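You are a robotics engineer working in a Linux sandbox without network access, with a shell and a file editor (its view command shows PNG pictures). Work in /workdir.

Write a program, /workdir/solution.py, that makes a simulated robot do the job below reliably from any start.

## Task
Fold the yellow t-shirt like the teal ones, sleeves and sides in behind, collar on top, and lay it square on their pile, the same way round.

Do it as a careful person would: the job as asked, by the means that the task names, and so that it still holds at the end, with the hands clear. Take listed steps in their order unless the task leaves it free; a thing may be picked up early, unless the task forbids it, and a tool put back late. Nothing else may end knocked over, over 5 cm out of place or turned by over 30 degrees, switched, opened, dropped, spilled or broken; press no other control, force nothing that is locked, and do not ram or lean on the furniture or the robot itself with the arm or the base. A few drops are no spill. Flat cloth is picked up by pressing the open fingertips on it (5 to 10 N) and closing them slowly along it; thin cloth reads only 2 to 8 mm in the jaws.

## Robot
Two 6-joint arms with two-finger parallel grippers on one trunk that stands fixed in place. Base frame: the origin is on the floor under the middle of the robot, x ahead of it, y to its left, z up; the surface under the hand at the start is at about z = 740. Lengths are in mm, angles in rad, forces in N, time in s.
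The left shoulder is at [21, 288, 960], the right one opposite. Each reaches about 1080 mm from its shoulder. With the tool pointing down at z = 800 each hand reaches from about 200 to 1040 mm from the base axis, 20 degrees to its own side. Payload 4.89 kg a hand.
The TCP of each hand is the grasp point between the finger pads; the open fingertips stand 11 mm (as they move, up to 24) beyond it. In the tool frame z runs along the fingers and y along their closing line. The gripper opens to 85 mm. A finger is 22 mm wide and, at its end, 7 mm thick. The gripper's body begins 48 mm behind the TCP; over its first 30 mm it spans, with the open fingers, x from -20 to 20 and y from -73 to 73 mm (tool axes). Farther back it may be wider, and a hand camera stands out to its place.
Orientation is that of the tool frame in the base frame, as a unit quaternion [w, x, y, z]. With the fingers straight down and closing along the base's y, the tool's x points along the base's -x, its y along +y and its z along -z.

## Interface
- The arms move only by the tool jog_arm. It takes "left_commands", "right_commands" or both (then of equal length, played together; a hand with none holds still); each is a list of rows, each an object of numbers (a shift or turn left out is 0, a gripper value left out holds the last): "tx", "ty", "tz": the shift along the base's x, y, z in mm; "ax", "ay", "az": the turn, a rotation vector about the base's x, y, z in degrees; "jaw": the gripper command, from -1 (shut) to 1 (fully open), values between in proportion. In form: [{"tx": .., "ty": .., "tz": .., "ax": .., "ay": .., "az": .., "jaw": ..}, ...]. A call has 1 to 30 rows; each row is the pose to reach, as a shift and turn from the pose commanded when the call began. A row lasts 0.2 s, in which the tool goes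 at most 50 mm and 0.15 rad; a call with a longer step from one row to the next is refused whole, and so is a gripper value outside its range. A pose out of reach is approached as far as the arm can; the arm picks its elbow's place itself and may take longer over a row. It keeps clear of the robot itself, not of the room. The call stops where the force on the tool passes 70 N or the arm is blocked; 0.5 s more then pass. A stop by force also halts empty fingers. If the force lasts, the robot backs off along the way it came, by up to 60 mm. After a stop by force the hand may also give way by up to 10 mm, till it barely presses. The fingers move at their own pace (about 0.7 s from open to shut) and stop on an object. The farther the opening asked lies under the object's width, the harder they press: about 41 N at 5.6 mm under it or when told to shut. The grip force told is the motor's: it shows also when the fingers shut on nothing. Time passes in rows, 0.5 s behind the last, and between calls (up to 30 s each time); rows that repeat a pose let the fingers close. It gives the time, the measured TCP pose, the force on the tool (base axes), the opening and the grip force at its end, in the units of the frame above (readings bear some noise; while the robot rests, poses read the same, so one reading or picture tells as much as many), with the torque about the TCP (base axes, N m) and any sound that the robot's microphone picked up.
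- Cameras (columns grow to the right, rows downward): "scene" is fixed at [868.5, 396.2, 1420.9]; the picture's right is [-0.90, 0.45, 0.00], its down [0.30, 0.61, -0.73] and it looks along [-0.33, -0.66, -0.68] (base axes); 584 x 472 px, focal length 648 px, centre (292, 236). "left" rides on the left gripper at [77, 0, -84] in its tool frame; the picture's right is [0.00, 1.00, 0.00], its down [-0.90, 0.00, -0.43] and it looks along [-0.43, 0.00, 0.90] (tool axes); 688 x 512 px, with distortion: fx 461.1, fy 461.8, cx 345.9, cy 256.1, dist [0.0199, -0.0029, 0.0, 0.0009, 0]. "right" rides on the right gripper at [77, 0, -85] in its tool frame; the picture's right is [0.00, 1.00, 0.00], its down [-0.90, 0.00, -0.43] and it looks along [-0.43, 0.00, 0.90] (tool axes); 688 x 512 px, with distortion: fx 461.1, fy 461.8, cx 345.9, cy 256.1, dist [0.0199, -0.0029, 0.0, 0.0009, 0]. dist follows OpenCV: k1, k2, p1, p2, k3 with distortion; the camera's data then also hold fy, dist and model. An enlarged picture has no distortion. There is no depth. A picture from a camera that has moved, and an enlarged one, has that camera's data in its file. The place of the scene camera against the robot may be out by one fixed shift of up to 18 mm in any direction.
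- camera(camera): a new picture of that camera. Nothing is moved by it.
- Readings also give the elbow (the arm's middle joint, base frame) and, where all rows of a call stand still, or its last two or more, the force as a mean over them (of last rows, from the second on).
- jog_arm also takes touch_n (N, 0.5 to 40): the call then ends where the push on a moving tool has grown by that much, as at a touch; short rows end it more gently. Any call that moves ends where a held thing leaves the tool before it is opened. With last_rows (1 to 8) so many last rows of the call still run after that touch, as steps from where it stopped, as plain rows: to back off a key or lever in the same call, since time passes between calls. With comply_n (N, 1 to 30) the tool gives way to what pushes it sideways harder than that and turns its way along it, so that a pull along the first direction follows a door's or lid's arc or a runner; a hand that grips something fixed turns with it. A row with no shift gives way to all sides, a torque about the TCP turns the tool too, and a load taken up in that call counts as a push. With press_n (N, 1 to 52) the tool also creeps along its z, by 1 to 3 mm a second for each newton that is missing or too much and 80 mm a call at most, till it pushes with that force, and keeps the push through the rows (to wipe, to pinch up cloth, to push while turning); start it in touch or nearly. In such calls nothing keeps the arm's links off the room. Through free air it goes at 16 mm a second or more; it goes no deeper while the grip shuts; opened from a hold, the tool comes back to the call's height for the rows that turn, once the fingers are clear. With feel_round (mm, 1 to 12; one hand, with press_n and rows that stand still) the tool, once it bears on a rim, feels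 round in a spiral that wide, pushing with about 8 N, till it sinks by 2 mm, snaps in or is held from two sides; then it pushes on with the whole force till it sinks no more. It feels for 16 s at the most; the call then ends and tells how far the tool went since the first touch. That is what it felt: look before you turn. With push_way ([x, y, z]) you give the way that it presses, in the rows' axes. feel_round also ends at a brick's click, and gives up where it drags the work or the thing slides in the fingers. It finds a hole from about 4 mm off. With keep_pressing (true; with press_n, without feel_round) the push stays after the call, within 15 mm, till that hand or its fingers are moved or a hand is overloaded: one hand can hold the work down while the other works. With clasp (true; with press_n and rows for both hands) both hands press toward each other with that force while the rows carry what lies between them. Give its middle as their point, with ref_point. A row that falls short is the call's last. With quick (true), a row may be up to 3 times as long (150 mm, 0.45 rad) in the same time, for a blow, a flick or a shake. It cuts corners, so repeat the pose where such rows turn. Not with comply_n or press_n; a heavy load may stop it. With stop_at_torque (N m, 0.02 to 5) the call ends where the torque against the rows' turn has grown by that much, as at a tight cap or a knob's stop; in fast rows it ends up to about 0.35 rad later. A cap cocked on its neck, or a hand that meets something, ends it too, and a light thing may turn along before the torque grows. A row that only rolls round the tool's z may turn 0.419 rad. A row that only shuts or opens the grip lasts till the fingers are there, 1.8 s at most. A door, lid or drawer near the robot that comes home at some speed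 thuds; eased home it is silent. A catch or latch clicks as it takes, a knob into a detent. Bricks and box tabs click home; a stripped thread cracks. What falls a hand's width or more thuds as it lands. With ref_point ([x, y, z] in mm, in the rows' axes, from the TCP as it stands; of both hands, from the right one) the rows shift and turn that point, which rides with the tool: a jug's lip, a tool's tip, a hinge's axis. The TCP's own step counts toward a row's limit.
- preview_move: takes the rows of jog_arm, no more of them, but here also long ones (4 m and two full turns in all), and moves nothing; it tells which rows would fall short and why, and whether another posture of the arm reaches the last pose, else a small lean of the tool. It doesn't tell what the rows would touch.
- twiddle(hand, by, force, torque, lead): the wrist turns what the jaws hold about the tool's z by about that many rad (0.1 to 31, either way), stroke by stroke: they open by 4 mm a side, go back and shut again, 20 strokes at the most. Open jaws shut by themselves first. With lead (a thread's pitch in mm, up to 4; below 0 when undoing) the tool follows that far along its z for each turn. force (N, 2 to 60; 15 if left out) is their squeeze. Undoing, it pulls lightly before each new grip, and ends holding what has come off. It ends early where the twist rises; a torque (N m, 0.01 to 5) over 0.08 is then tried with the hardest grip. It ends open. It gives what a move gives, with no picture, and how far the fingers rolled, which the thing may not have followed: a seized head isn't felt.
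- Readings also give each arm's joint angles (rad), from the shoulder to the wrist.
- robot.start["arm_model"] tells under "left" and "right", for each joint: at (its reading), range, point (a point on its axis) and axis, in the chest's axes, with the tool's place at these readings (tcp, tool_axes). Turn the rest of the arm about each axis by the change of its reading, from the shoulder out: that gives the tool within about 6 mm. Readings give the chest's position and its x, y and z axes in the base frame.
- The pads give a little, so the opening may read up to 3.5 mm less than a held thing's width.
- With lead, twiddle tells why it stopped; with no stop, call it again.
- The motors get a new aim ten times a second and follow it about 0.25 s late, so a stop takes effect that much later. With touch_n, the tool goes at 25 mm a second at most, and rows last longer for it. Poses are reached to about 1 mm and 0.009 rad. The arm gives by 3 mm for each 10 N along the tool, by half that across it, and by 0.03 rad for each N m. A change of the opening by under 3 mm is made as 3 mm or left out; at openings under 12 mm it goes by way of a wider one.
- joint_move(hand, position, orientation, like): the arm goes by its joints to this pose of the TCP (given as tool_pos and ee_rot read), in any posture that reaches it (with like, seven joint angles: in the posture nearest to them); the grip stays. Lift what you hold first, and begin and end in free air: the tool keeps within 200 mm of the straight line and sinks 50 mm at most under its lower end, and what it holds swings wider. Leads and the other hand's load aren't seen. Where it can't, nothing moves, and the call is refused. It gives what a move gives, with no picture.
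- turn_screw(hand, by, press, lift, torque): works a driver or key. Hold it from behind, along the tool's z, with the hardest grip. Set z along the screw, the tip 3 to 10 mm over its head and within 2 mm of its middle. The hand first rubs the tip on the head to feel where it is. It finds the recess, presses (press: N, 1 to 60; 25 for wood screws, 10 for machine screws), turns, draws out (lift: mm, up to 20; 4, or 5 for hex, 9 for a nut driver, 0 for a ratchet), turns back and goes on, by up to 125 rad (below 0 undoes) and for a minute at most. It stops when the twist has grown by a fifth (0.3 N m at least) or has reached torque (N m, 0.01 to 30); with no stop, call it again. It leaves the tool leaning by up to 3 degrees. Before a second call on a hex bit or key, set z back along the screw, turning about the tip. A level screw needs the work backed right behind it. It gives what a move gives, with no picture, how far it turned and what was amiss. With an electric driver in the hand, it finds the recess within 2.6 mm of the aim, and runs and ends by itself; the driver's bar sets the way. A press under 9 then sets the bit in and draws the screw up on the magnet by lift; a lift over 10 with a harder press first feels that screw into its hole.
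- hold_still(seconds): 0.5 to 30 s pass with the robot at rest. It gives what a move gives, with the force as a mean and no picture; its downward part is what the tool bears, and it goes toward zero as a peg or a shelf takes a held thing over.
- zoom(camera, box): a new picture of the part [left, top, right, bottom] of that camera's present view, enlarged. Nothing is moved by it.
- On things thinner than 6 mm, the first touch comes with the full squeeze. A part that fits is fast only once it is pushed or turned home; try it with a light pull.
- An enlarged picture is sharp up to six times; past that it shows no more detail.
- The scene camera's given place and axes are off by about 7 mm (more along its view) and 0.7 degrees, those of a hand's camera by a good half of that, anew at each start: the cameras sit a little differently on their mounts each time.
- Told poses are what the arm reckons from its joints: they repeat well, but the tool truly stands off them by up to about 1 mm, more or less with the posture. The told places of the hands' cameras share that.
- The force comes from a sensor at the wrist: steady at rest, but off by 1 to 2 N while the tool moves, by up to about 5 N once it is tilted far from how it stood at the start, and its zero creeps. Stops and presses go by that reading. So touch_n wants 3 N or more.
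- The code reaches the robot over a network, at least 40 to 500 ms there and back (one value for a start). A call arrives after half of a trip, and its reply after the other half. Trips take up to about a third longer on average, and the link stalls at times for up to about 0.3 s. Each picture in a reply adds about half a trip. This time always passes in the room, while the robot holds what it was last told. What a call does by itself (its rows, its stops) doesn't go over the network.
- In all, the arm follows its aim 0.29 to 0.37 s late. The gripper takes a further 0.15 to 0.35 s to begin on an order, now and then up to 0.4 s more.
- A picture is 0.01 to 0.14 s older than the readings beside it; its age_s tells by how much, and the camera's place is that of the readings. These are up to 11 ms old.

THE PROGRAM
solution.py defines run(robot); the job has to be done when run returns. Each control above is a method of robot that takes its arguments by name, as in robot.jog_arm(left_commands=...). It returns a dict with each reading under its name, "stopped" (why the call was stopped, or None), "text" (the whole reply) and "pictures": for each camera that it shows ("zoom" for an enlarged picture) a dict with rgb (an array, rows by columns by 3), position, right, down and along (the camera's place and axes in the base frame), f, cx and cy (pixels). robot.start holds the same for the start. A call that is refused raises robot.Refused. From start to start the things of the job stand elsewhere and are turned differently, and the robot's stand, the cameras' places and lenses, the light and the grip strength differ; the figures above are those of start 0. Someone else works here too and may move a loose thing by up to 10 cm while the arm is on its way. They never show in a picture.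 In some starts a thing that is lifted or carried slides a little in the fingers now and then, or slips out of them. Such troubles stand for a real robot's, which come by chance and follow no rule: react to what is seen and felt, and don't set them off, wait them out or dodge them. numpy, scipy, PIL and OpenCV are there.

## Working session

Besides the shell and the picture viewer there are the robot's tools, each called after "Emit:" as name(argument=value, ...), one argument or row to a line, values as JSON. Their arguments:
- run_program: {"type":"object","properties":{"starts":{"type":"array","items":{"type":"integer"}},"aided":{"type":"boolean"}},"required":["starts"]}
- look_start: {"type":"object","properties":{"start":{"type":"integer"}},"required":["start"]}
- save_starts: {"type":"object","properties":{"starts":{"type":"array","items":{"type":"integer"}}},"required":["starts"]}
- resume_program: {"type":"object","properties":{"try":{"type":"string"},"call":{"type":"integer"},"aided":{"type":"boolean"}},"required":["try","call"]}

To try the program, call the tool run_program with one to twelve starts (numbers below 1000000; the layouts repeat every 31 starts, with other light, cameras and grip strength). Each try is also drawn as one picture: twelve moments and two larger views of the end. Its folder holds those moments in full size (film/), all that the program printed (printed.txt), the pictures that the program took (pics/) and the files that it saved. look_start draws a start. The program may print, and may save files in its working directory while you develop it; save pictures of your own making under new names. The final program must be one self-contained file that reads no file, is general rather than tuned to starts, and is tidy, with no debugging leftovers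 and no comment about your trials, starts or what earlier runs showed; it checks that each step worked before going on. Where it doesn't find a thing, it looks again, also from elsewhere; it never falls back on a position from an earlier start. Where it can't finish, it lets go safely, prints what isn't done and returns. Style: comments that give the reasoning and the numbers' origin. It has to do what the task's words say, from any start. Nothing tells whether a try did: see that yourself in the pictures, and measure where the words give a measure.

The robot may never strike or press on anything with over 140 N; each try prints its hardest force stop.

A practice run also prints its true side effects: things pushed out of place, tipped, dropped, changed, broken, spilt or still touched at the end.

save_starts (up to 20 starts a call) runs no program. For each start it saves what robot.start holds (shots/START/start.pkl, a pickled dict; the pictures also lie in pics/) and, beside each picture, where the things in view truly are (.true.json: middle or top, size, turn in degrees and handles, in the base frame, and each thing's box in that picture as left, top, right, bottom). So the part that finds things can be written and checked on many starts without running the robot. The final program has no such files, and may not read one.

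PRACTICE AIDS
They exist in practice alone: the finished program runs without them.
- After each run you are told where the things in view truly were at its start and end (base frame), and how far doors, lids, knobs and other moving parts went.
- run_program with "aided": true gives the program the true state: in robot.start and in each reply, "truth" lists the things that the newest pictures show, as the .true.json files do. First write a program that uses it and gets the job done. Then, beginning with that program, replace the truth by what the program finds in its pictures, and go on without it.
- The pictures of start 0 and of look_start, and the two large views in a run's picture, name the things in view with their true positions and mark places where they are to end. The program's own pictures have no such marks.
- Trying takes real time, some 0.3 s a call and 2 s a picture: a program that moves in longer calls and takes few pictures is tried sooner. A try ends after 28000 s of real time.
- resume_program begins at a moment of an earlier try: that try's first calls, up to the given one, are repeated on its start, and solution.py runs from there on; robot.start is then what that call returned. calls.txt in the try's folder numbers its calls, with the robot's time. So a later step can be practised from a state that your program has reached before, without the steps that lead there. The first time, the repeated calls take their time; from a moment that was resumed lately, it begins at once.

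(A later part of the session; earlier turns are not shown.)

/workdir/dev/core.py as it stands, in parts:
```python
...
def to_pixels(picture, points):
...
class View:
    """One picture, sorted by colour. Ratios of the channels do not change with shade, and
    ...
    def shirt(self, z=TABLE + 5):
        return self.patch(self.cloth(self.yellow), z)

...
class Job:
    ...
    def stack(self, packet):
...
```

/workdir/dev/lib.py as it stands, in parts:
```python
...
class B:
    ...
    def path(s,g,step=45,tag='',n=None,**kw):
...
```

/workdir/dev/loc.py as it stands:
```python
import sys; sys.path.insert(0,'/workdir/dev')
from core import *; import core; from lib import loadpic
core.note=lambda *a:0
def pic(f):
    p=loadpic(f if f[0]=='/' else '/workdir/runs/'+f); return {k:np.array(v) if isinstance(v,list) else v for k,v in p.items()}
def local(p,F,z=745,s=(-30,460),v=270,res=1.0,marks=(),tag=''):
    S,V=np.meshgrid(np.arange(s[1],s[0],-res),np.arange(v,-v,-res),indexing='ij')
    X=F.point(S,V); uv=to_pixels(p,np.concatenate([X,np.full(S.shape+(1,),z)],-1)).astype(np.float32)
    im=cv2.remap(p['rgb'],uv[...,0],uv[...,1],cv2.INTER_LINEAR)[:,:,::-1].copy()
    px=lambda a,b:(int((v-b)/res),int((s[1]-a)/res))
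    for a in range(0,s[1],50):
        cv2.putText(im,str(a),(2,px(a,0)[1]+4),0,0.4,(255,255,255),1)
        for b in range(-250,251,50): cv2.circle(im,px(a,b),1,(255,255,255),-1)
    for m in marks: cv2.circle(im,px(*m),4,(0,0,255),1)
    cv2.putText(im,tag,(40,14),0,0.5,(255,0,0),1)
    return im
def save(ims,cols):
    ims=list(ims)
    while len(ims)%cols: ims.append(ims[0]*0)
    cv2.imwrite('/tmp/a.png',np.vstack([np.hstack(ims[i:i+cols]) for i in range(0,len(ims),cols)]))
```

```bash
cd /workdir; for n in 19 26 5 12 28 22; do echo "== $n"; grep -v "^   jog\|^effort\|^hem?" runs/020_start$n/log.txt | cut -c1-250; done
```

```text
== 19
{'once': 1, 'steps': 13}
benches (391, array([800., -20.]), 250.0) (448, array([820., -80.]), 240.0) (493, array([780.,  60.]), 270.0) (551, array([840.,  40.]), 260.0)
shirt [ 811. -282.] 28852 True
OPEN [array([ 857.56 , -379.28]), array([ 777.20, -178.73])]
plan 160 18 {'left': [[777, -179, 740, -38, 6, -5], [298, -545, 754, 30, 0, -42]], 'right': [[858, -379, 740, -68, 0, 0], [742, -545, 754, 0, 0, 0]]}
stretch 217.19 499.59
held True
shirt [ 505. -423.] 103987 True
SPREAD [ 493. -285.  740.    4.  274.    0.] face up True
plan 146 16 {'left': [[630, -277, 740, -176, 0, 0], [661, 11, 754, -20, 0, 0]], 'right': [[357, -294, 740, -146, -7, -4], [926, -85, 754, 10, 14, 0]]}
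held True
shirt [ 735. -214.] 132488 False
body [315. 317. 318. 319. 318. 318. 318. 318. 318. 319. 319. 319. 319. 319. 318. 318. 318.] ((-11.23), (393.56)) 132488.34
sleeves [(239.42), (238.59)]
frame [791.72 -33.01] 252.81
FOLD [-11. 394.] [[159.0, 158.0, 159.0, 159.0, 159.0, 159.0, 159.0, 160.0, 203.0, 214.0, 230.0, 233.0, 172.0], [161.0, 158.0, 159.0, 159.0, 160.0, 160.0, 159.0, 158.0, 201.0, 222.0, 236.0, 221.0, 177.0]]
plan 60 24 {'left': [[921, -98, 740, -47, 22, -23], [813, -65, 760, -47, 40, -12]], 'right': [[913, -370, 740, 73, 0, 0], [679, -298, 760, 73, 40, -12]]}
held True
shirt [ 698. -197.] 101139 True
FOLD [-26. 390.] [[67.0, 76.0, 81.0, 83.0, 86.0, 89.0, 91.0, 92.0, 92.0, 94.0, 95.0, 96.0, 96.0], [158.0, 153.0, 156.0, 156.0, 156.0, 157.0, 155.0, 153.0, 194.0, 211.0, 230.0, 224.0, 178.0]]
plan 52 16 {'left': [[651, -15, 740, -107, 0, 0], [753, -46, 760, -107, -14, 0]], 'right': [[509, -236, 740, -107, 0, 0], [733, -305, 760, -107, -30, 9]]}
held True
shirt [ 740. -210.] 65415 True
FOLD [-28. 389.] [[60.0, 69.0, 75.0, 79.0, 82.0, 85.0, 87.0, 89.0, 90.0, 92.0, 93.0, 94.0, 93.0], [76.0, 77.0, 78.0, 79.0, 79.0, 78.0, 77.0, 77.0, 78.0, 80.0, 82.0, 83.0, 84.0]]
OPEN [array([ 730.24, -405.25]), array([740.02,  -2.44])]
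plan 127 18 {'left': [[740, -2, 740, -91, 0, 0], [298, -545, 754, 0, 0, -42]], 'right': [[730, -405, 740, -91, 0, 0], [742, -545, 754, 0, 0, 0]]}
stretch 402.48 499.26
SETBACK a move fell short: out of reach
SETBACK a move fell short: out of reach
SETBACK a move fell short: out of reach
SETBACK a move fell short: out of reach
SETBACK a move fell short: out of reach
SETBACK a move fell short: out of reach
SETBACK a move fell short: out of reach
SETBACK a move fell short: out of reach
SETBACK a move fell short: out of reach
== 26
{'once': 1, 'steps': 13}
benches (375, array([860., 120.]), 240.0) (460, array([820., 120.]), 260.0) (471, array([900.,  60.]), 230.0)
shirt [804. 183.] 28953 True
OPEN [array([910.01, 164.49]), array([702.54, 220.72])]
plan 103 18 {'left': [[910, 164, 740, -75, 2, -8], [666, 177, 754, 80, 0, 0]], 'right': [[703, 221, 740, -15, 8, -2], [1006, -109, 754, 140, 28, 0]]}
stretch 215.63 458.11
SETBACK a move fell short: stopped in row 4 (left hand): the force on the tool passed its limit at 70 N (the readings are from after the stop); the commanded pose is now the measured one
shirt [720. -58.] 97684 True
SPREAD [ 634. -153.  740.  139.  271.    0.] face up True
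plan 64 17 {'left': [[532, -64, 740, -41, 0, 0], [729, 175, 754, -30, 0, 0]], 'right': [[736, -242, 740, -41, 0, 0], [973, 34, 754, -30, 42, 0]]}
held True
shirt [767. -67.] 127965 True
body [311. 311. 311. 311. 311. 312. 310. 310. 310. 309. 308. 307. 307. 307. 308. 309. 309.] ((-5.20), (395.75)) 127964.95
sleeves [(243.28), (201.08)]
frame [855.14  104.55] 241.07
FOLD [ -6. 396.] [[155.0, 155.0, 155.0, 155.0, 154.0, 153.0, 154.0, 155.0, 203.0, 221.0, 243.0, 225.0, 176.0], [156.0, 156.0, 155.0, 155.0, 154.0, 154.0, 154.0, 156.0, 165.0, 177.0, 188.0, 196.0, 198.0]]
plan 54 14 {'left': [[966, 16, 740, 1, 24, 0], [872, 68, 760, 1, 37, -20]], 'right': [[912, -248, 740, 61, 0, 0], [689, -125, 760, 61, 37, -20]]}
held True
shirt [728. -43.] 102662 True
FOLD [-18. 403.] [[71.0, 94.0, 98.0, 97.0, 93.0, 90.0, 88.0, 89.0, 88.0, 87.0, 87.0, 92.0, 91.0], [157.0, 159.0, 159.0, 159.0, 159.0, 160.0, 162.0, 164.0, 172.0, 187.0, 199.0, 207.0, 203.0]]
plan 38 19 {'left': [[719, 153, 740, -119, 0, 0], [818, 98, 760, -119, -10, 10]], 'right': [[536, -83, 740, -119, 0, 0], [703, -176, 760, -119, -37, 20]]}
held True
shirt [759. -62.] 69955 True
FOLD [-21. 402.] [[61.0, 85.0, 90.0, 90.0, 87.0, 85.0, 84.0, 85.0, 84.0, 83.0, 83.0, 88.0, 88.0], [82.0, 84.0, 85.0, 86.0, 88.0, 89.0, 91.0, 91.0, 91.0, 93.0, 94.0, 95.0, 96.0]]
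OPEN [array([803.52, 141.84]), array([ 710.71, -257.42])]
plan 41 23 {'left': [[804, 142, 740, -103, 0, 0], [666, 177, 754, -40, 0, 0]], 'right': [[711, -257, 740, -103, 0, 0], [1006, -109, 754, -40, 20, 20]]}
stretch 410.22 479.32
SETBACK a move fell short: stopped in row 22 (left hand): the force on the tool passed its limit at 70 N (the readings are from after the stop); the commanded pose is now the measured one
shirt [774. -49.] 79594 True
OPEN [array([ 851.99, -226.14]), array([662.86, 163.93])]
plan 41 23 {'left': [[663, 164, 740, -64, 0, 0], [666, 177, 754, -40, 0, 0]], 'right': [[852, -226, 740, -64, 0, 0], [1006, -109, 754, -40, 20, 20]]}
SETBACK a pinch took no cloth
shirt [775. -49.] 79522 True
OPEN [array([ 852.28, -222.39 ]), array([667.68, 156.32])]
plan 41 23 {'left': [[668, 156, 740, -64, 0, 0], [666, 177, 754, -40, 0, 0]], 'right': [[852, -222, 740, -64, 0, 0], [1006, -109, 754, -40, 20, 20]]}
stretch 420.15 491.85
SETBACK a move fell short: stopped in row 20 (left hand): the force on the tool passed its limit at 70 N (the readings are from after the stop); the commanded pose is now the measured one
shirt [792. -35.] 57675 True
OPEN [array([ 985.75 , -138.92]), array([621.90, 173.69])]
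FETCH
plan 36 21 {'right': [[792, -35, 765, 28, 0, 0], [954, 43, 758, 28, 20, 20]]}
SETBACK a pinch took no cloth
shirt [793. -35.] 57589 True
OPEN [array([ 983.18, -136.20]), array([627.73 , 171.12])]
FETCH
plan 36 21 {'right': [[793, -35, 765, 28, 0, 0], [954, 43, 758, 28, 20, 20]]}
SETBACK a pinch took no cloth
shirt [792. -35.] 57542 True
OPEN [array([ 978.28, -133.32 ]), array([630.46, 168.05 ])]
FETCH
plan 36 21 {'right': [[792, -35, 765, 28, 0, 0], [954, 43, 758, 28, 20, 20]]}
SETBACK a pinch took no cloth
shirt [793. -35.] 57616 True
OPEN [array([ 973.64 , -131.46]), array([634.72, 163.61])]
FETCH
plan 36 21 {'right': [[793, -35, 765, 28, 0, 0], [954, 43, 758, 28, 20, 20]]}
SETBACK a pinch took no cloth
shirt [793. -35.] 57700 True
OPEN [array([ 969.61, -129.67]), array([637.62, 160.65])]
FETCH
plan 36 21 {'right': [[793, -35, 765, 28, 0, 0], [954, 43, 758, 28, 20, 20]]}
SETBACK a pinch took no cloth
shirt [793. -35.] 57588 True
OPEN [array([ 964.03, -128.92]), array([640.71, 157.84 ])]
FETCH
plan 36 21 {'right': [[793, -35, 765, 28, 0, 0], [954, 43, 758, 28, 20, 20]]}
SETBACK a pinch took no cloth
== 5
{'once': 1, 'steps': 13, 'sgap': 50, 'below': 22}
benches (158, array([720.,  60.]), 260.0) (162, array([740.,   0.]), 250.0) (172, array([720., -60.]), 240.0) (181, array([700., 120.]), 270.0)
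shirt [ 763. -110.] 27441 True
OPEN [array([ 838.12, -183.41]), array([697.12, -27.57])]
plan 83 20 {'left': [[697, -28, 740, -48, 0, 0], [248, -442, 754, -10, -20, -20]], 'right': [[838, -183, 740, -48, 0, 0], [686, -519, 754, -10, 0, 0]]}
stretch 211.15 440.67
held True
shirt [ 498. -357.] 95850 False
SPREAD [ 519. -228.  740.   -9.  262.    0.] face up True
plan 88 19 {'left': [[649, -248, 740, -159, 0, 0], [589, -5, 754, 0, 0, 0]], 'right': [[390, -207, 740, -39, 0, 0], [833, -146, 754, 120, 0, 0]]}
SETBACK a pinch took no cloth
shirt [ 499. -356.] 95685 False
SPREAD [ 516. -229.  740.   -9.  259.    0.] face up True
plan 88 16 {'left': [[644, -248, 740, -159, 0, 0], [592, -7, 754, 0, 0, 0]], 'right': [[389, -209, 740, -39, 0, 0], [830, -144, 754, 120, 0, 0]]}
held True
shirt [ 599. -214.] 122191 True
OPEN [array([ 813.83 , -150.41]), array([ 375.29, -167.13 ])]
plan 89 20 {'left': [[814, -150, 740, -178, 16, 1], [248, -442, 754, -10, -20, -20]], 'right': [[375, -167, 740, -58, 0, 0], [686, -519, 754, 110, 0, 0]]}
stretch 439.47 519.35
held True
shirt [ 473. -374.] 95896 False
OPEN [array([ 367.68, -191.86]), array([ 682.31, -507.63])]
plan 69 20 {'left': [[368, -192, 740, -45, 0, 0], [248, -442, 754, -10, -20, -20]], 'right': [[682, -508, 740, -45, 0, 0], [686, -519, 754, -10, 0, 0]]}
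stretch 445.90 496.34
held True
shirt [ 479. -342.] 97339 False
body [302. 304. 306. 306. 307. 309. 310. 312. 313. 313. 313. 314. 315. 315. 315. 316. 316.] ((1.39), (300.00)) 97338.50
SPREAD [ 510. -204.  740.  169.  237.    0.] face up False
plan 61 8 {'left': [[394, -181, 740, -11, 0, 0], [601, 31, 754, -20, 0, 0]], 'right': [[627, -226, 740, -11, 0, 0], [866, -65, 754, -20, 0, 0]]}
held True
shirt [ 663. -189.] 125776 True
SPREAD [718. -22. 740. -21. 276.   0.] face up True
plan 99 10 {'left': [[846, -73, 740, -171, 8, 1], [589, -5, 754, 0, 0, 0]], 'right': [[589, 28, 740, -51, 0, 0], [833, -146, 754, 120, 0, 0]]}
SETBACK a move fell short: out of reach
shirt [ 663. -189.] 125713 True
SPREAD [717. -23. 740. -21. 278.   0.] face up True
plan 96 12 {'left': [[847, -74, 740, -171, 8, 1], [589, -5, 754, 0, 0, 0]], 'right': [[588, 27, 740, -51, 0, 0], [833, -146, 754, 120, 0, 0]]}
held True
shirt [ 613. -218.] 114210 True
body [308. 306. 305. 306. 306. 307. 308. 309. 309. 309. 311. 311. 311. 313. 326. 328. 366.] ((-19.14), (360.91)) 114209.89
SPREAD [690. -93. 740. 150. 274.   0.] face up False
plan 37 20 {'left': [[571, -24, 740, -30, 0, 0], [589, -5, 754, -30, 0, 0]], 'right': [[808, -162, 740, -30, 0, 0], [833, -146, 754, -30, 0, 0]]}
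held True
shirt [ 614. -232.] 131136 True
body [313. 313. 313. 313. 312. 312. 312. 313. 313. 313. 314. 314. 314. 314. 315. 315. 315.] ((-1.41), (428.59)) 131136.44
sleeves [(199.42), (177.02)]
SPREAD [714. -72. 740. 147. 256.   0.] face up False
plan 37 15 {'left': [[607, -3, 740, -33, 0, 0], [589, -5, 754, -30, 0, 0]], 'right': [[822, -141, 740, -33, 0, 0], [833, -146, 754, -30, 0, 0]]}
held True
shirt [ 624. -239.] 127348 True
body [316. 316. 315. 315. 314. 314. 314. 315. 315. 314. 314. 315. 315. 315. 316. 316. 316.] ((2.64), (422.75)) 127347.77
sleeves [(191.85), (174.75)]
SPREAD [712. -77. 740. 148. 260.   0.] face up False
plan 38 15 {'left': [[603, -7, 740, -32, 0, 0], [589, -5, 754, -30, 0, 0]], 'right': [[822, -147, 740, -32, 0, 0], [833, -146, 754, -30, 0, 0]]}
held True
shirt [ 622. -238.] 126726 True
body [307. 307. 312. 313. 314. 315. 315. 315. 315. 314. 313. 313. 314. 314. 314. 314. 315.] ((3.05), (406.24)) 126726.46
sleeves [(194.77), (217.26)]
frame [718.01  -64.43] 241.40
FOLD [  1. 405.] [[150.0, 156.0, 158.0, 158.0, 157.0, 157.0, 157.0, 157.0, 193.0, 195.0, 190.0, 184.0, 176.0], [156.0, 156.0, 156.0, 157.0, 157.0, 157.0, 158.0, 159.0, 182.0, 200.0, 214.0, 194.0, 168.0]]
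plan 41 24 {'left': [[825, -150, 740, -89, 1, -24], [739, -103, 760, -89, 37, -20]], 'right': [[747, -378, 740, 61, 0, 0], [602, -299, 760, 61, 37, -20]]}
held True
shirt [ 585. -220.] 89660 True
FOLD [-17. 404.] [[60.0, 61.0, 64.0, 68.0, 69.0, 71.0, 72.0, 73.0, 74.0, 76.0, 75.0, 77.0, 78.0], [149.0, 147.0, 147.0, 147.0, 147.0, 147.0, 147.0, 149.0, 173.0, 185.0, 213.0, 193.0, 166.0]]
plan 25 17 {'left': [[591, -24, 740, -119, 0, 0], [670, -67, 760, -119, -18, 10]], 'right': [[416, -222, 740, -119, 0, 0], [586, -314, 760, -119, -37, 20]]}
held True
== 12
{'once': 1, 'steps': 13, 'sgap': 40, 'below': 13}
benches (171, array([740.,  20.]), 250.0) (187, array([740., 100.]), 260.0) (188, array([760., -40.]), 240.0) (203, array([ 680., -140.]), 230.0)
shirt [ 633. -203.] 28830 True
OPEN [array([ 669.26, -305.56]), array([612.61, -95.79])]
plan 93 12 {'left': [[613, -96, 740, -75, 0, 0], [208, -462, 754, -10, -20, -20]], 'right': [[669, -306, 740, -75, 0, 0], [646, -539, 754, -10, 0, 0]]}
stretch 218.39 515.99
SETBACK a move fell short: out of reach
shirt [ 460. -301.] 97995 True
SPREAD [ 481. -173.  740.  -10.  266.    0.] face up True
plan 64 20 {'left': [[612, -196, 740, -160, 0, 0], [601, 51, 754, 10, 0, 0]], 'right': [[350, -149, 740, -40, 0, 0], [866, -45, 754, 130, 0, 0]]}
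SETBACK a pinch took no cloth
shirt [ 460. -301.] 98127 True
SPREAD [ 479. -178.  740.  -10.  258.    0.] face up True
plan 64 16 {'left': [[606, -200, 740, -160, 0, 0], [605, 50, 754, 10, 0, 0]], 'right': [[352, -156, 740, -40, 0, 0], [863, -44, 754, 130, 0, 0]]}
held True
shirt [ 674. -158.] 120090 True
body [298. 296. 299. 300. 302. 302. 302. 301. 299. 298. 297. 295. 293. 291. 289. 294. 311.] ((-19.65), (382.12)) 120089.62
SPREAD [727.  -8. 740. 158. 283.   0.] face up False
plan 62 23 {'left': [[596, 45, 740, -22, 0, 0], [601, 51, 754, -20, 0, 0]], 'right': [[858, -61, 740, -22, 0, 0], [867, -45, 754, -20, 0, 0]]}
held True
shirt [ 674. -177.] 132853 True
body [307. 308. 308. 308. 309. 310. 310. 312. 312. 314. 314. 315. 316. 316. 317. 317. 317.] ((-9.40), (404.79)) 132852.80
sleeves [(198.35), (243.29)]
frame [733.96  10.06] 254.01
FOLD [-10. 404.] [[161.0, 154.0, 154.0, 155.0, 157.0, 158.0, 158.0, 158.0, 198.0, 198.0, 194.0, 184.0, 170.0], [155.0, 154.0, 154.0, 156.0, 157.0, 158.0, 159.0, 160.0, 207.0, 225.0, 243.0, 223.0, 186.0]]
plan 32 12 {'left': [[860, -51, 740, 74, -7, -23], [760, -22, 760, 74, 40, -12]], 'right': [[834, -289, 740, 74, 0, 0], [670, -242, 760, 74, 40, -12]]}
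held True
shirt [ 638. -165.] 101060 True
FOLD [-12. 400.] [[81.0, 85.0, 88.0, 88.0, 89.0, 87.0, 86.0, 84.0, 85.0, 84.0, 85.0, 86.0, 88.0], [149.0, 149.0, 149.0, 151.0, 153.0, 154.0, 155.0, 157.0, 203.0, 223.0, 240.0, 222.0, 185.0]]
plan 18 17 {'left': [[600, 24, 740, -106, 0, 0], [690, -2, 760, -106, -28, 0]], 'right': [[446, -203, 740, -106, 0, 0], [686, -272, 760, -106, -40, 12]]}
held True
shirt [ 676. -164.] 69816 True
FOLD [-30. 399.] [[70.0, 78.0, 82.0, 83.0, 83.0, 82.0, 80.0, 79.0, 78.0, 78.0, 78.0, 80.0, 81.0], [93.0, 94.0, 95.0, 96.0, 96.0, 95.0, 94.0, 91.0, 89.0, 89.0, 90.0, 90.0, 89.0]]
plan 122 18 {'right': [[777, -8, 740, -45, 0, 0], [690, -331, 766, -45, 11, 41]], 'left': [[672, 53, 740, -45, 17, -17], [568, -330, 766, -45, 28, 0]]}
held True
shirt [ 652. -271.] 35374 True
FOLD [191. 419.] [[94.0, 94.0, 95.0, 95.0, 95.0, 96.0, 96.0, 95.0, 94.0, 94.0, 94.0, 94.0, 92.0], [82.0, 81.0, 81.0, 83.0, 84.0, 85.0, 85.0, 86.0, 86.0, 86.0, 86.0, 87.0, 86.0]]
pile [407.66  -1.59] 25.83 218.92 180.16
plan 73 15 {'left': [[615, -170, 757, -17, 10, -24], [288, 14, 804, -64, 27, 13]], 'right': [[741, -207, 757, 163, -6, -19], [346, -105, 804, 116, 20, 10]]}
held True
shirt [393.  -8.] 39059 True
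RESULT [-16. 205.] [[88.0, 89.0, 93.0, 94.0, 97.0, 98.0, 98.0, 99.0, 99.0, 100.0, 101.0, 101.0], [83.0, 88.0, 89.0, 90.0, 92.0, 93.0, 96.0, 98.0, 99.0, 101.0, 102.0, 104.0]] [-11. -19.   3.  -1.   6.   9.] size -8 2 14 print 2184.83 teal -26.01
FAULTS [] [{'name': 'yellow t-shirt', 'centre': [385.0, -12.0, 797.0], 'corners': [[271.0, 29.0, 793.0], [342.0, -123.0, 796.0], [520.0, -55.0, 790.0], [464.0, 110.0, 789.0]], 'top_z': 820.0, 'own_corners': [[463.0, 99.0, 789.0], [502.0, -13.0, 791.0
== 28
{'once': 1, 'steps': 13, 'sgap': 50, 'below': 16}
benches (230, array([ 720., -120.]), 230.0) (231, array([780., -20.]), 240.0) (243, array([ 540., -100.]), 260.0) (244, array([ 700., -180.]), 220.0)
shirt [ 714. -154.] 28035 True
OPEN [array([ 786.30, -232.05]), array([653.13, -64.98])]
plan 43 17 {'left': [[653, -65, 740, -51, 0, 0], [268, -402, 754, -10, -10, -10]], 'right': [[786, -232, 740, -51, 0, 0], [706, -479, 754, -10, 0, 0]]}
stretch 213.37 470.60
held True
shirt [ 525. -320.] 90191 False
SPREAD [ 549. -202.  740.  -10.  269.    0.] face up True
plan 87 16 {'left': [[682, -225, 740, -160, 0, 0], [600, -43, 754, -10, 0, 0]], 'right': [[417, -179, 740, -40, 0, 0], [816, -224, 754, 110, 0, 0]]}
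held True
shirt [ 585. -267.] 128245 True
OPEN [array([ 815.42, -225.45]), array([ 361.37, -196.79])]
plan 89 17 {'left': [[815, -225, 740, -184, 32, -2], [268, -402, 754, -10, -10, -10]], 'right': [[361, -197, 740, -64, 0, 0], [706, -479, 754, 110, 0, 0]]}
stretch 455.09 513.83
held True
shirt [ 516. -324.] 95158 False
OPEN [array([ 402.34 , -145.47]), array([ 721.05, -464.43])]
plan 43 17 {'left': [[402, -145, 740, -45, 0, 0], [268, -402, 754, -10, -10, -10]], 'right': [[721, -464, 740, -45, 0, 0], [706, -479, 754, -10, 0, 0]]}
stretch 451.56 497.90
held True
shirt [ 516. -308.] 104828 False
body [311. 311. 311. 312. 313. 313. 313. 313. 313. 314. 315. 315. 315. 315. 315. 315. 315.] ((-1.07), (311.57)) 104828.14
SPREAD [ 530. -162.  740.  169.  273.    0.] face up False
plan 37 16 {'left': [[396, -136, 740, -11, 0, 0], [600, -43, 754, -40, 0, 0]], 'right': [[664, -187, 740, -11, 0, 0], [816, -224, 754, -40, 0, 0]]}
held True
shirt [ 590. -276.] 128876 True
SPREAD [ 702. -137.  740.  -39.  282.    0.] face up True
plan 184 8 {'left': [[812, -226, 740, -69, 9, -22], [596, -84, 754, 100, 0, 0]], 'right': [[592, -49, 740, -69, 6, -15], [777, -300, 754, 100, 0, 0]]}
held True
shirt [ 560. -300.] 115881 True
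body [309. 308. 309. 310. 311. 311. 311. 310. 310. 309. 309. 308. 308. 308. 308. 308. 307.] ((-10.19), (400.54)) 115881.44
sleeves [(176.28), (176.51)]
SPREAD [ 681. -193.  740.  130.  274.    0.] face up False
plan 43 16 {'left': [[592, -88, 740, -50, 0, 0], [600, -43, 754, -40, 0, 0]], 'right': [[770, -298, 740, -50, 0, 0], [816, -224, 754, -40, 0, 0]]}
held True
shirt [ 599. -254.] 136795 True
body [320. 321. 321. 319. 319. 319. 318. 319. 319. 319. 320. 320. 320. 321. 321. 322. 322.] ((-5.03), (419.80)) 136795.24
sleeves [(185.79), (243.85)]
SPREAD [ 724. -116.  740.  140.  265.    0.] face up False
plan 43 16 {'left': [[622, -31, 740, -40, 0, 0], [600, -43, 754, -40, 0, 0]], 'right': [[826, -201, 740, -40, 0, 0], [816, -224, 754, -40, 0, 0]]}
held True
shirt [ 588. -273.] 135647 True
body [323. 324. 323. 322. 321. 321. 322. 322. 321. 321. 320. 319. 319. 320. 320. 319. 320.] ((-5.14), (426.68)) 135647.18
sleeves [(197.50), (188.28)]
frame [ 722.19 -117.99] 229.49
FOLD [ -9. 425.] [[162.0, 161.0, 160.0, 161.0, 160.0, 159.0, 159.0, 160.0, 177.0, 198.0, 194.0, 185.0, 169.0], [161.0, 162.0, 160.0, 160.0, 159.0, 160.0, 160.0, 160.0, 174.0, 188.0, 187.0, 188.0, 181.0]]
plan 58 16 {'left': [[815, -233, 740, 109, 11, -30], [725, -156, 760, 109, 32, -27]], 'right': [[675, -445, 740, 49, 0, 0], [548, -337, 760, 49, 32, -27]]}
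held True
shirt [ 553. -241.] 95002 True
FOLD [-16. 417.] [[28.0, 37.0, 48.0, 55.0, 62.0, 67.0, 70.0, 74.0, 76.0, 78.0, 80.0, 81.0, 82.0], [165.0, 164.0, 162.0, 162.0, 159.0, 159.0, 158.0, 157.0, 157.0, 187.0, 183.0, 184.0, 175.0]]
plan 39 14 {'left': [[593, -39, 740, -131, 0, 0], [689, -121, 760, -131, -10, 10]], 'right': [[421, -214, 740, -131, 0, 0], [533, -309, 760, -131, -32, 27]]}
SETBACK a pinch took no cloth
shirt [ 552. -242.] 95029 True
FOLD [-15. 418.] [[27.0, 37.0, 48.0, 55.0, 62.0, 67.0, 71.0, 74.0, 76.0, 78.0, 79.0, 81.0, 82.0], [165.0, 162.0, 162.0, 162.0, 160.0, 160.0, 159.0, 158.0, 158.0, 190.0, 184.0, 186.0, 176.0]]
plan 37 18 {'left': [[598, -43, 740, -131, 0, 0], [685, -118, 760, -131, -10, 10]], 'right': [[420, -217, 740, -131, 0, 0], [530, -312, 760, -131, -32, 27]]}
held True
shirt [ 577. -269.] 59497 True
FOLD [-21. 415.] [[22.0, 36.0, 41.0, 50.0, 56.0, 60.0, 63.0, 66.0, 68.0, 70.0, 71.0, 72.0, 73.0], [80.0, 83.0, 84.0, 83.0, 83.0, 84.0, 84.0, 84.0, 83.0, 84.0, 85.0, 86.0, 87.0]]
OPEN [array([ 504.69, -454.08]), array([677.38, -69.96])]
plan 43 17 {'left': [[677, -70, 740, -114, 0, 0], [268, -402, 754, -10, -10, -10]], 'right': [[505, -454, 740, -114, 0, 0], [706, -479, 754, -10, 0, 0]]}
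stretch 421.69 497.29
held True
shirt [ 492. -368.] 64563 True
OPEN [array([ 481.50, -257.58]), array([ 686.98 , -469.18])]
plan 43 17 {'left': [[482, -258, 740, -46, 0, 0], [268, -402, 754, -10, -10, -10]], 'right': [[687, -469, 740, -46, 0, 0], [706, -479, 754, -10, 0, 0]]}
stretch 295.19 361.70
held True
== 22
{'once': 1, 'steps': 13}
benches (168, array([ 800., -260.]), 180.0) (170, array([ 800., -180.]), 190.0) (197, array([ 780., -120.]), 200.0) (200, array([ 800., -340.]), 160.0)
shirt [ 849. -108.] 29317 True
OPEN [array([ 878.16, -211.86]), array([830.19 ,   1.05])]
plan 87 12 {'left': [[830, 1, 740, -77, 0, 0], [358, -385, 754, 0, 0, 0]], 'right': [[878, -212, 740, -77, 0, 0], [802, -385, 754, 0, 14, 0]]}
stretch 218.22 517.06
held True
shirt [ 581. -260.] 101552 False
SPREAD [ 574. -127.  740.    2.  274.    0.] face up True
plan 19 16 {'left': [[711, -121, 740, 2, 0, 0], [782, -119, 754, 90, 0, 0]], 'right': [[437, -132, 740, 2, 0, 0], [782, -401, 754, 90, 0, 0]]}
held True
shirt [ 598. -263.] 133372 True
body [312. 312. 313. 313. 313. 314. 315. 314. 315. 315. 315. 316. 316. 316. 316. 315. 316.] ((-10.42), (402.03)) 133372.32
sleeves [(234.13), (227.54)]
frame [ 791.64 -265.78] 178.91
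FOLD [-11. 401.] [[157.0, 157.0, 156.0, 157.0, 157.0, 158.0, 158.0, 158.0, 201.0, 219.0, 233.0, 229.0, 171.0], [167.0, 155.0, 157.0, 157.0, 158.0, 158.0, 158.0, 158.0, 199.0, 216.0, 227.0, 211.0, 173.0]]
plan 50 13 {'right': [[765, -406, 740, -1, 0, 0], [767, -296, 760, -1, -1, -42]], 'left': [[500, -472, 740, -61, 12, -21], [504, -234, 760, -61, -1, -42]]}
held True
shirt [ 607. -215.] 94267 True
FOLD [-19. 396.] [[85.0, 84.0, 82.0, 79.0, 75.0, 74.0, 74.0, 71.0, 70.0, 69.0, 69.0, 66.0, 63.0], [157.0, 149.0, 150.0, 151.0, 152.0, 154.0, 155.0, 156.0, 199.0, 216.0, 228.0, 214.0, 174.0]]
plan 37 24 {'right': [[770, -132, 740, -1, 0, 0], [768, -227, 760, -1, 1, 42]], 'left': [[517, -54, 740, -1, 0, 0], [513, -281, 760, -1, 0, 14]]}
held True
shirt [ 612. -253.] 64194 True
FOLD [-24. 396.] [[78.0, 78.0, 76.0, 75.0, 73.0, 72.0, 71.0, 70.0, 69.0, 69.0, 68.0, 65.0, 62.0], [89.0, 92.0, 93.0, 94.0, 92.0, 90.0, 89.0, 89.0, 88.0, 88.0, 88.0, 88.0, 89.0]]
plan 59 19 {'right': [[791, -321, 740, 88, 0, 0], [450, -310, 766, 88, 14, 0]], 'left': [[789, -198, 740, -92, -1, -24], [460, -187, 766, -92, 42, -1]]}
held True
shirt [ 517. -248.] 33484 True
FOLD [175. 385.] [[82.0, 82.0, 82.0, 83.0, 83.0, 83.0, 83.0, 84.0, 83.0, 83.0, 83.0, 84.0, 84.0], [84.0, 87.0, 87.0, 87.0, 88.0, 88.0, 89.0, 89.0, 89.0, 89.0, 88.0, 88.0, 88.0]]
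pile [552.11  110.33] 8.59 220.59 182.33
plan 0 19 {'left': [[602, -189, 757, -92, -20, 1], [456, 158, 804, -81, 30, 4]], 'right': [[596, -312, 757, 88, -20, 1], [475, 36, 804, 99, 30, 4]]}
held True
shirt [551. 109.] 39011 True
RESULT [ -7. 228.] [[83.0, 86.0, 85.0, 83.0, 86.0, 87.0, 88.0, 88.0, 94.0, 96.0, 97.0, 99.0], [82.0, 81.0, 81.0, 83.0, 86.0, 90.0, 92.0, 95.0, 97.0, 100.0, 101.0, 99.0]] [-2.  2. -8. -5.  3.  4.] size 5 -13 7 print 2687.92 teal None
FAULTS [] [{'name': 'yellow t-shirt', 'centre': [547.0, 107.0, 796.0], 'corners': [[443.0, 170.0, 799.0], [465.0, 14.0, 794.0], [682.0, 57.0, 792.0], [631.0, 223.0, 790.0]], 'top_z': 815.0, 'own_corners': [[632.0, 189.0, 792.0], [649.0, 76.0, 785.0],
```

```bash
cd /workdir; cat dev/res.py dev/tail.py dev/stages.py; python dev/res.py "020*" 4
```

```text
import sys,glob,re,os; sys.path.insert(0,'/workdir/dev')
from loc import *; from data import PILE
# res.py "glob ..." [cols]: the last look at the pile, rectified, with the true pile box, and the last scene picture
ims=[]
for g in sys.argv[1].split():
  for r in sorted(glob.glob(f'/workdir/runs/{g}')):
    n=int(r.split('start')[-1].split('_')[0]); x,y,a=PILE[n%31]; c=np.array([x,y]); F=Frame(c,a+90)
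    fs=[f for f in sorted(glob.glob(r+'/pics/*t.png')) if pic(f)['position'][2]>1100]
    if not fs: continue
    p=pic(fs[-1]); S,V=np.meshgrid(np.arange(160,-160,-1.),np.arange(150,-150,-1.),indexing='ij')
    uv=to_pixels(p,np.concatenate([F.point(S,V),np.full(S.shape+(1,),792.)],-1)).astype(np.float32)
    im=cv2.remap(p['rgb'],uv[...,0],uv[...,1],cv2.INTER_LINEAR)[:,:,::-1].copy()
    cv2.rectangle(im,(150-94,160-114),(150+94,160+114),(255,255,255),1); cv2.putText(im,os.path.basename(r),(3,14),0,0.5,(255,0,0),1)
    ims.append(im)
    if len(sys.argv)>3:
        sc=sorted(glob.glob(r+'/pics/*scene.png'))[-1]; q=pic(sc); u=to_pixels(q,np.r_[c,780]).astype(int); big=cv2.copyMakeBorder(cv2.imread(sc),600,600,600,600,0)
        u=np.clip(u,-400,900)+600; ims.append(cv2.resize(big[u[1]-128:u[1]+128,u[0]-120:u[0]+120],(300,320)))
save(ims,int(sys.argv[2]) if len(sys.argv)>2 else 6)
import sys,glob,cv2,numpy as np,os
# tail.py PREFIX starts count width : the last pictures of each run
k=int(sys.argv[3]); w=int(sys.argv[4]); rows=[]; skip=int(sys.argv[5]) if len(sys.argv)>5 else 0
for n in eval(sys.argv[2]):
    r=sorted(glob.glob(f'/workdir/runs/{sys.argv[1]}*_start{n}*'))[-1]; ims=[]
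    fs=sorted(glob.glob(r+'/pics/*.png')); fs=fs[:len(fs)-skip]
    for x in fs[-k:]:
        im=cv2.resize(cv2.imread(x),(w,w*3//4),interpolation=cv2.INTER_AREA); cv2.putText(im,f'{n} '+os.path.basename(x)[:-4],(3,14),0,0.5,(0,0,255),1); ims.append(im)
    rows.append(np.hstack(ims+[ims[0]*0]*(k-len(ims))))
cv2.imwrite('/tmp/a.png',np.vstack(rows))
import sys,glob,re,os; sys.path.insert(0,'/workdir/dev')
from loc import *; from data import PILE
# stages.py PREFIX starts [res]: the looks from the flat shirt on, in the shirt's frame; then the pile
res=float(sys.argv[3]) if len(sys.argv)>3 else 1.5
rows=[]
for n in eval(sys.argv[2]):
    r=sorted(glob.glob(f'/workdir/runs/{sys.argv[1]}*_start{n}'))[-1]; log=open(r+'/log.txt').read()
    m=re.findall(r'^frame \[ *([-\d.]+) +([-\d.]+) *\] ([-\d.]+)',log,re.M)
    if not m: continue
    F=Frame([float(m[-1][0]),float(m[-1][1])],float(m[-1][2]))
    ims=[]
    for f in sorted(glob.glob(r+'/pics/*t.png'))[10:]:
        p=pic(f)
        if p['position'][2]<1100: continue
        sh=View(p).shirt()
        if not sh: continue
        x,y,a=PILE[n%31]; c=np.array([x,y])
        if norm(sh.centre-c)<110: ims.append(local(p,Frame(c-215*unit(a+90),a+90),z=785,res=res,tag=f'{n} '+os.path.basename(f)[:3]))
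        else: ims.append(local(p,F,res=res,tag=f'{n} '+os.path.basename(f)[:3]))
    ims=ims[-5:]; rows+=ims+[ims[0]*0]*(5-len(ims))
save(rows,5)
```

```bash
cd /workdir; grep -n "" runs/020_start19/log.txt | sed -n '/stretch 402/,$p' | cut -c1-260 | head -30; echo; grep -n "" runs/020_start26/log.txt | sed -n '/^[0-9]*:OPEN .array(.910/,/SPREAD/p' | cut -c1-260; grep -A8 FETCH runs/020_start26/log.txt | head -24 | cut -c1-200
```

```text
86:stretch 402.48 499.26
87:   jog 222.2 l [ 287 -545  754    0    0  -28] F[0.3, -2.3, -0.1] w1.6 r [ 754 -545  754    0   10  -10] F[-0.2, -0.3, 0.8] w2.3 
88:   jog 224.3 l [ 287 -545  753    0    0  -28] F[0.2, -2.7, -0.4] w21.6 r [ 754 -545  755    0   10  -10] F[0.0, -0.1, 0.1] w22.4 
89:   jog 225.3 l [ 286 -542  769    0    0  -28] F[-0.7, -3.1, -0.9] w21.6 r [ 752 -542  784    0   10  -10] F[0.3, -0.5, 0.1] w22.4  left hand out of reach, approached as far as the arm can
90:SETBACK a move fell short: out of reach
91:   jog 226.9 l [ 287 -542  772    0    0  -28] F[0.6, -2.2, -1.2] w85.2 r [ 752 -543  800    0   10  -10] F[0.1, -0.2, -0.1] w85.2  left hand out of reach, approached as far as the arm can
92:   jog 227.9 l [ 287 -543  773    0    0  -28] F[-0.2, -2.7, -0.6] w85.2 r [ 752 -543  816    0   10  -10] F[0.0, -0.3, -0.2] w85.2  left hand out of reach, approached as far as the arm can
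93:   jog 228.9 l [ 287 -542  776    0    0  -28] F[-0.4, -2.1, -1.6] w85.2 r [ 752 -543  815    0   10  -10] F[-0.1, -0.5, -0.2] w85.2  left hand out of reach, approached as far as the arm can
94:SETBACK a move fell short: out of reach
95:   jog 229.9 l [ 287 -543  776    0    0  -28] F[-0.6, -2.3, -1.7] w85.2 r [ 752 -543  815    0   10  -10] F[-0.1, -0.5, 0.0] w85.2  left hand out of reach, approached as far as the arm can
96:   jog 230.9 l [ 287 -543  776    0    0  -28] F[-0.6, -2.3, -1.5] w85.2 r [ 752 -543  815    0   10  -10] F[-0.1, -0.3, 0.4] w85.2  left hand out of reach, approached as far as the arm can
97:   jog 231.9 l [ 287 -543  776    0    0  -28] F[-0.9, -2.4, -1.5] w85.2 r [ 752 -543  815    0   10  -10] F[-0.1, -0.5, -0.3] w85.2  left hand out of reach, approached as far as the arm can
98:SETBACK a move fell short: out of reach
99:   jog 232.9 l [ 287 -543  776    0    0  -28] F[-0.6, -2.4, -1.7] w85.2 r [ 752 -543  815    0   10  -10] F[-0.2, -0.4, -0.1] w85.2  left hand out of reach, approached as far as the arm can
100:   jog 233.9 l [ 287 -543  776    0    0  -28] F[-0.7, -2.0, -1.7] w85.2 r [ 752 -543  815    0   10  -10] F[-0.4, -0.3, 0.0] w85.2  left hand out of reach, approached as far as the arm can
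101:   jog 234.9 l [ 287 -543  776    0    0  -28] F[-0.7, -2.3, -1.6] w85.2 r [ 752 -543  815    0   10  -10] F[-0.2, -0.6, 0.0] w85.2  left hand out of reach, approached as far as the arm can
102:SETBACK a move fell short: out of reach
103:   jog 235.9 l [ 287 -543  776    0    0  -28] F[-0.6, -2.5, -1.4] w85.2 r [ 752 -543  815    0   10  -10] F[-0.1, -0.3, 0.5] w85.2  left hand out of reach, approached as far as the arm can
104:   jog 236.9 l [ 287 -543  776    0    0  -28] F[-0.8, -2.2, -1.6] w85.2 r [ 752 -543  815    0   10  -10] F[-0.2, -0.2, 0.1] w85.2  left hand out of reach, approached as far as the arm can
105:   jog 237.9 l [ 287 -543  776    0    0  -28] F[-0.4, -2.4, -1.5] w85.2 r [ 752 -543  815    0   10  -10] F[-0.1, -0.5, 0.2] w85.2  left hand out of reach, approached as far as the arm can
106:SETBACK a move fell short: out of reach
107:   jog 238.9 l [ 287 -543  776    0    0  -28] F[-0.6, -2.2, -1.5] w85.2 r [ 752 -543  815    0   10  -10] F[0.2, -0.4, 0.2] w85.2  left hand out of reach, approached as far as the arm can
108:   jog 239.9 l [ 287 -543  776    0    0  -28] F[-0.5, -2.2, -1.5] w85.2 r [ 752 -543  815    0   10  -10] F[0.2, -0.2, 0.0] w85.2  left hand out of reach, approached as far as the arm can
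109:   jog 240.9 l [ 287 -543  776    0    0  -28] F[-0.5, -1.9, -1.6] w85.2 r [ 752 -543  815    0   10  -10] F[-0.1, -0.1, 0.1] w85.2  left hand out of reach, approached as far as the arm can
110:SETBACK a move fell short: out of reach
111:   jog 241.9 l [ 287 -543  776    0    0  -28] F[-0.7, -2.3, -1.8] w85.2 r [ 752 -543  815    0   10  -10] F[-0.2, -0.4, -0.1] w85.2  left hand out of reach, approached as far as the arm can
112:   jog 242.9 l [ 287 -543  776    0    0  -28] F[-0.5, -2.4, -1.7] w85.2 r [ 752 -543  815    0   10  -10] F[-0.3, -0.6, 0.0] w85.2  left hand out of reach, approached as far as the arm can
113:   jog 243.9 l [ 287 -543  776    0    0  -28] F[-0.4, -2.3, -1.6] w85.2 r [ 752 -543  815    0   10  -10] F[-0.1, -0.6, 0.3] w85.2  left hand out of reach, approached as far as the arm can
114:SETBACK a move fell short: out of reach
115:   jog 244.9 l [ 287 -543  776    0    0  -28] F[-0.4, -2.3, -1.6] w85.2 r [ 752 -543  815    0   10  -10] F[0.0, -0.4, 0.0] w85.2  left hand out of reach, approached as far as the arm can

12:OPEN [array([910.01, 164.49]), array([702.54, 220.72])]
13:plan 103 18 {'left': [[910, 164, 740, -75, 2, -8], [666, 177, 754, 80, 0, 0]], 'right': [[703, 221, 740, -15, 8, -2], [1006, -109, 754, 140, 28, 0]]}
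14:   jog 44.0 l [910 165 785 -75   2  -8] F[-0.2, -1.3, -0.3] w30.4 r [702 221 786 -15   8  -2] F[-0.6, -0.1, 0.6] w29.9 
15:   jog 46.3 l [910 164 747 -75   2  -8] F[-0.3, -0.7, 0.3] w30.4 r [703 220 747 -15   8  -2] F[-0.4, -0.1, 1.2] w29.9 
16:   jog 57.4 l [910 164 746 -75   2  -8] F[-1.7, -0.8, 7.0] w2.3 r [703 220 743 -15   8  -2] F[-1.2, -1.3, 7.3] w2.9 
17:   jog 60.2 l [ 841  122 1086  -29   20  -20] F[-0.9, -1.3, -0.2] w2.3 r [ 657   10 1087   31    0    0] F[0.0, 0.8, -0.2] w2.9 
18:   jog 66.2 l [ 944  185 1087  -29   20  -20] F[-4.0, -3.3, -1.0] w2.3 r [ 553  -54 1086   31    0    0] F[1.9, 2.1, 0.1] w2.9 stopped in row 9 (left hand): the force on the tool changed by as much as was asked; the commanded pose now lies on the row's line
19:stretch 215.63 458.11
20:   jog 74.2 l [616 104 820  80   0   0] F[0.2, -1.1, -0.2] w2.1 r [ 942 -172  820  140    7    0] F[-1.3, 0.5, 0.1] w2.9 
21:   jog 75.8 l [665 151 784  80   1  -2] F[-1.3, -1.5, 6.5] w2.1 r [ 984 -119  765  140   26    0] F[-0.9, 1.1, -0.5] w2.9 stopped in row 4 (left hand): the force on the tool passed its limit at 70 N (the readings are from after the stop); the commanded pose
22:SETBACK a move fell short: stopped in row 4 (left hand): the force on the tool passed its limit at 70 N (the readings are from after the stop); the commanded pose is now the measured one
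23:   jog 77.7 l [665 151 784  80   1  -1] F[-1.5, -0.9, 6.5] w2.1 r [ 984 -120  765  140   26    0] F[-0.9, 1.0, -0.1] w2.9 
24:   jog 80.1 l [665 151 785  80   1  -1] F[0.0, -1.4, -0.3] w22.1 r [ 984 -120  765  140   26    0] F[-0.7, 0.7, 0.0] w22.9 
25:   jog 81.2 l [663 152 841  80   1  -1] F[-0.3, -1.0, -0.3] w22.1 r [ 964 -119  825  140   26    0] F[-0.4, 0.2, -0.3] w22.9 
26:   jog 85.8 l [ 489  600 1031   20    0    0] F[-0.1, -0.7, 0.2] w85.3 r [ 652 -125 1207   26   -4   -2] F[-0.4, 0.0, -0.4] w85.3 
27:shirt [720. -58.] 97684 True
28:hem? [ 738. -267.] [ 992. -121.] {'bow': (65.95), 'width': (293.60), 'seam': (0.01), 'flaw': (85.43)} [[175.0, 195.0, 212.0], [139.0, 120.0, 101.0]]
29:hem? [666. 157.] [507. -66.] {'bow': (27.18), 'width': (274.24), 'seam': (0.06), 'flaw': (55.09)} [[139.0, 132.0, 128.0], [149.0, 157.0, 161.0]]
30:hem? [507. -66.] [ 738. -267.] {'bow': (9.01), 'width': (306.72), 'seam': (0.20), 'flaw': (13.06)} [[160.0, 163.0, 158.0], [154.0, 155.0, 154.0]]
31:SPREAD [ 634. -153.  740.  139.  271.    0.] face up True
FETCH
plan 36 21 {'right': [[792, -35, 765, 28, 0, 0], [954, 43, 758, 28, 20, 20]]}
   jog 280.0 l [ 491  600 1030   20    0    0] F[0.0, -0.2, -0.2] w30.4 r [792 -34 811  28   0   0] F[-0.4, 0.0, 0.0] w29.9 
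   jog 282.3 r [791 -35 772  28   0   0] F[-0.5, 0.2, 0.2] w29.9 
   jog 284.5 r [791 -35 764  28   0   0] F[-0.5, 0.0, 0.4] w0.0 
SETBACK a pinch took no cloth
   jog 285.5 r [791 -35 764  28   0   0] F[-0.5, 0.1, 0.6] w0.0 
   jog 286.8 r [791 -35 764  28   0   0] F[-0.4, 0.1, 0.3] w20.0 
   jog 288.0 r [791 -36 824  28   0   0] F[-0.5, -0.1, -0.3] w20.0 
--
FETCH
plan 36 21 {'right': [[793, -35, 765, 28, 0, 0], [954, 43, 758, 28, 20, 20]]}
   jog 295.1 l [ 490  600 1030   20    0    0] F[0.1, -1.1, 0.0] w39.3 r [794 -35 810  28   0   0] F[-0.5, 0.2, 0.1] w39.5 
   jog 297.4 r [793 -36 772  28   0   0] F[-0.7, 0.1, 0.5] w39.5 
   jog 299.6 r [793 -36 760  28   0   0] F[-0.7, 0.0, 0.5] w0.0 
SETBACK a pinch took no cloth
   jog 300.6 r [793 -36 760  28   0   0] F[-0.5, -0.2, 0.6] w0.0 
   jog 302.1 r [793 -36 760  28   0   0] F[-0.7, -0.1, 0.6] w20.0 
   jog 303.3 r [793 -35 819  28   0   0] F[-0.6, -0.2, -1.0] w20.0 
--
FETCH
plan 36 21 {'right': [[792, -35, 765, 28, 0, 0], [954, 43, 758, 28, 20, 20]]}
   jog 310.4 l [ 490  600 1030   20    0    0] F[0.6, -0.8, 0.3] w48.4 r [792 -35 809  28   0   0] F[0.0, 0.1, -0.1] w48.4 
   jog 312.7 r [793 -35 772  28   0   0] F[-0.6, -0.2, 0.2] w48.4 
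```

View /tmp/a.png

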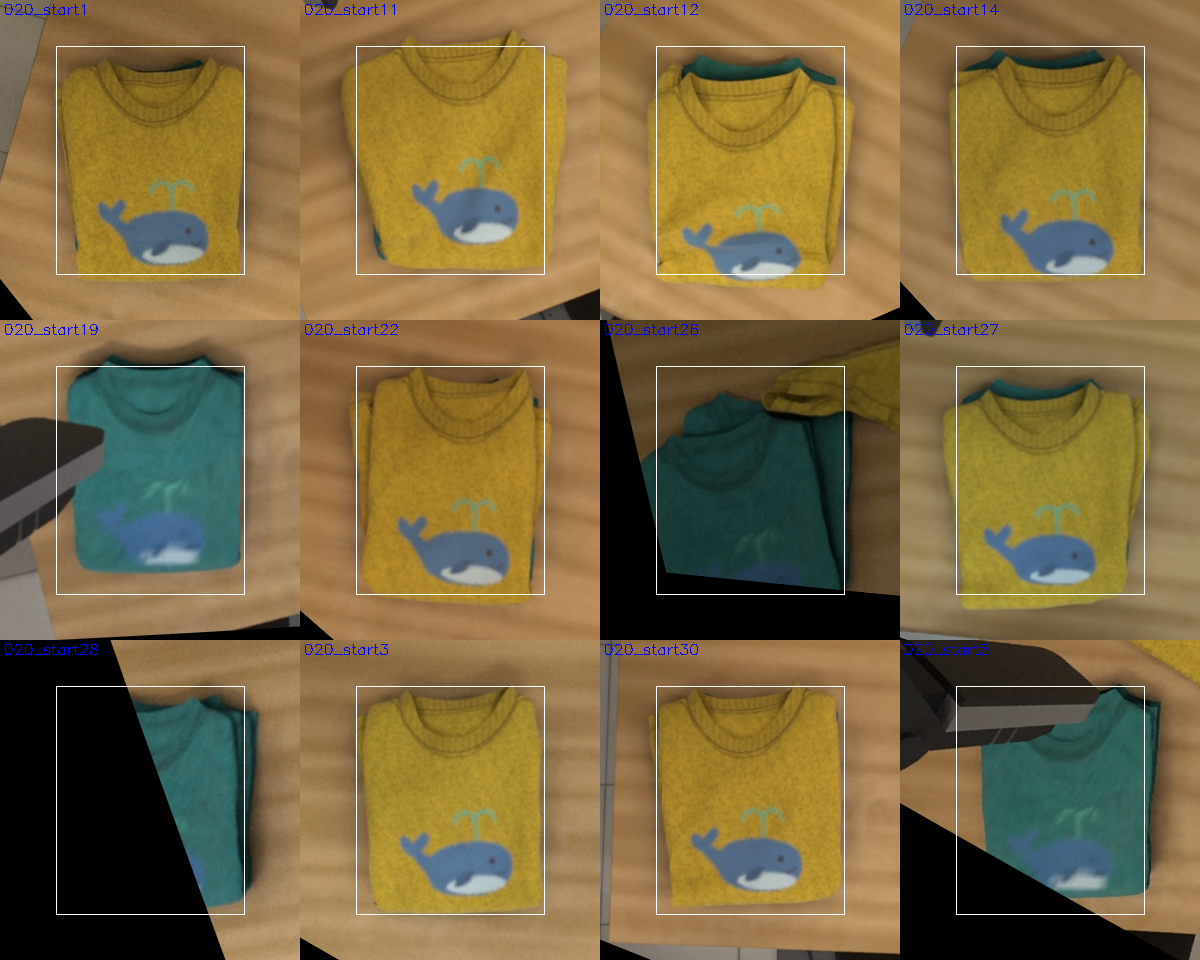

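```bash
cd /workdir; cat > dev/seq.py <<'E'
import sys,glob,cv2,numpy as np,os; sys.path.insert(0,'/workdir/dev')
from loc import *
# seq.py PREFIX starts width cols [first]: all overview looks after the survey, as top views (x up, y left) round the shirt
w=int(sys.argv[3]); cols=int(sys.argv[4]); ims=[]; first=int(sys.argv[5]) if len(sys.argv)>5 else 8
for n in eval(sys.argv[2]):
    r=sorted(glob.glob(f'/workdir/runs/{sys.argv[1]}*_start{n}'))[-1]; row=[]
    fs=[f for f in sorted(glob.glob(r+'/pics/*t.png')) if pic(f)['position'][2]>1130]
    fs=[f for f in fs if not os.path.basename(f).startswith('000')][first:]
    for f in fs:
        p=pic(f); sh=View(p).shirt()
        if not sh: continue
        c=sh.centre; X,Y=np.meshgrid(c[0]-np.linspace(-320,320,w),c[1]-np.linspace(-320,320,w),indexing='ij')
        uv=to_pixels(p,np.stack([X,Y,0*X+745],-1)).astype(np.float32)
        im=cv2.remap(cv2.GaussianBlur(p['rgb'],(0,0),0.7),uv[...,0],uv[...,1],cv2.INTER_LINEAR)[:,:,::-1].copy()
        cv2.putText(im,f'{n} {os.path.basename(f)[:3]} {c.round().astype(int).tolist()}',(3,14),0,0.45,(255,0,0),1); row.append(im)
    ims+=row+[row[0]*0]*(-len(row)%cols)
save(ims,cols)
E
python dev/seq.py 020 "[5,28]" 250 7
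```

```text
(no output)
```

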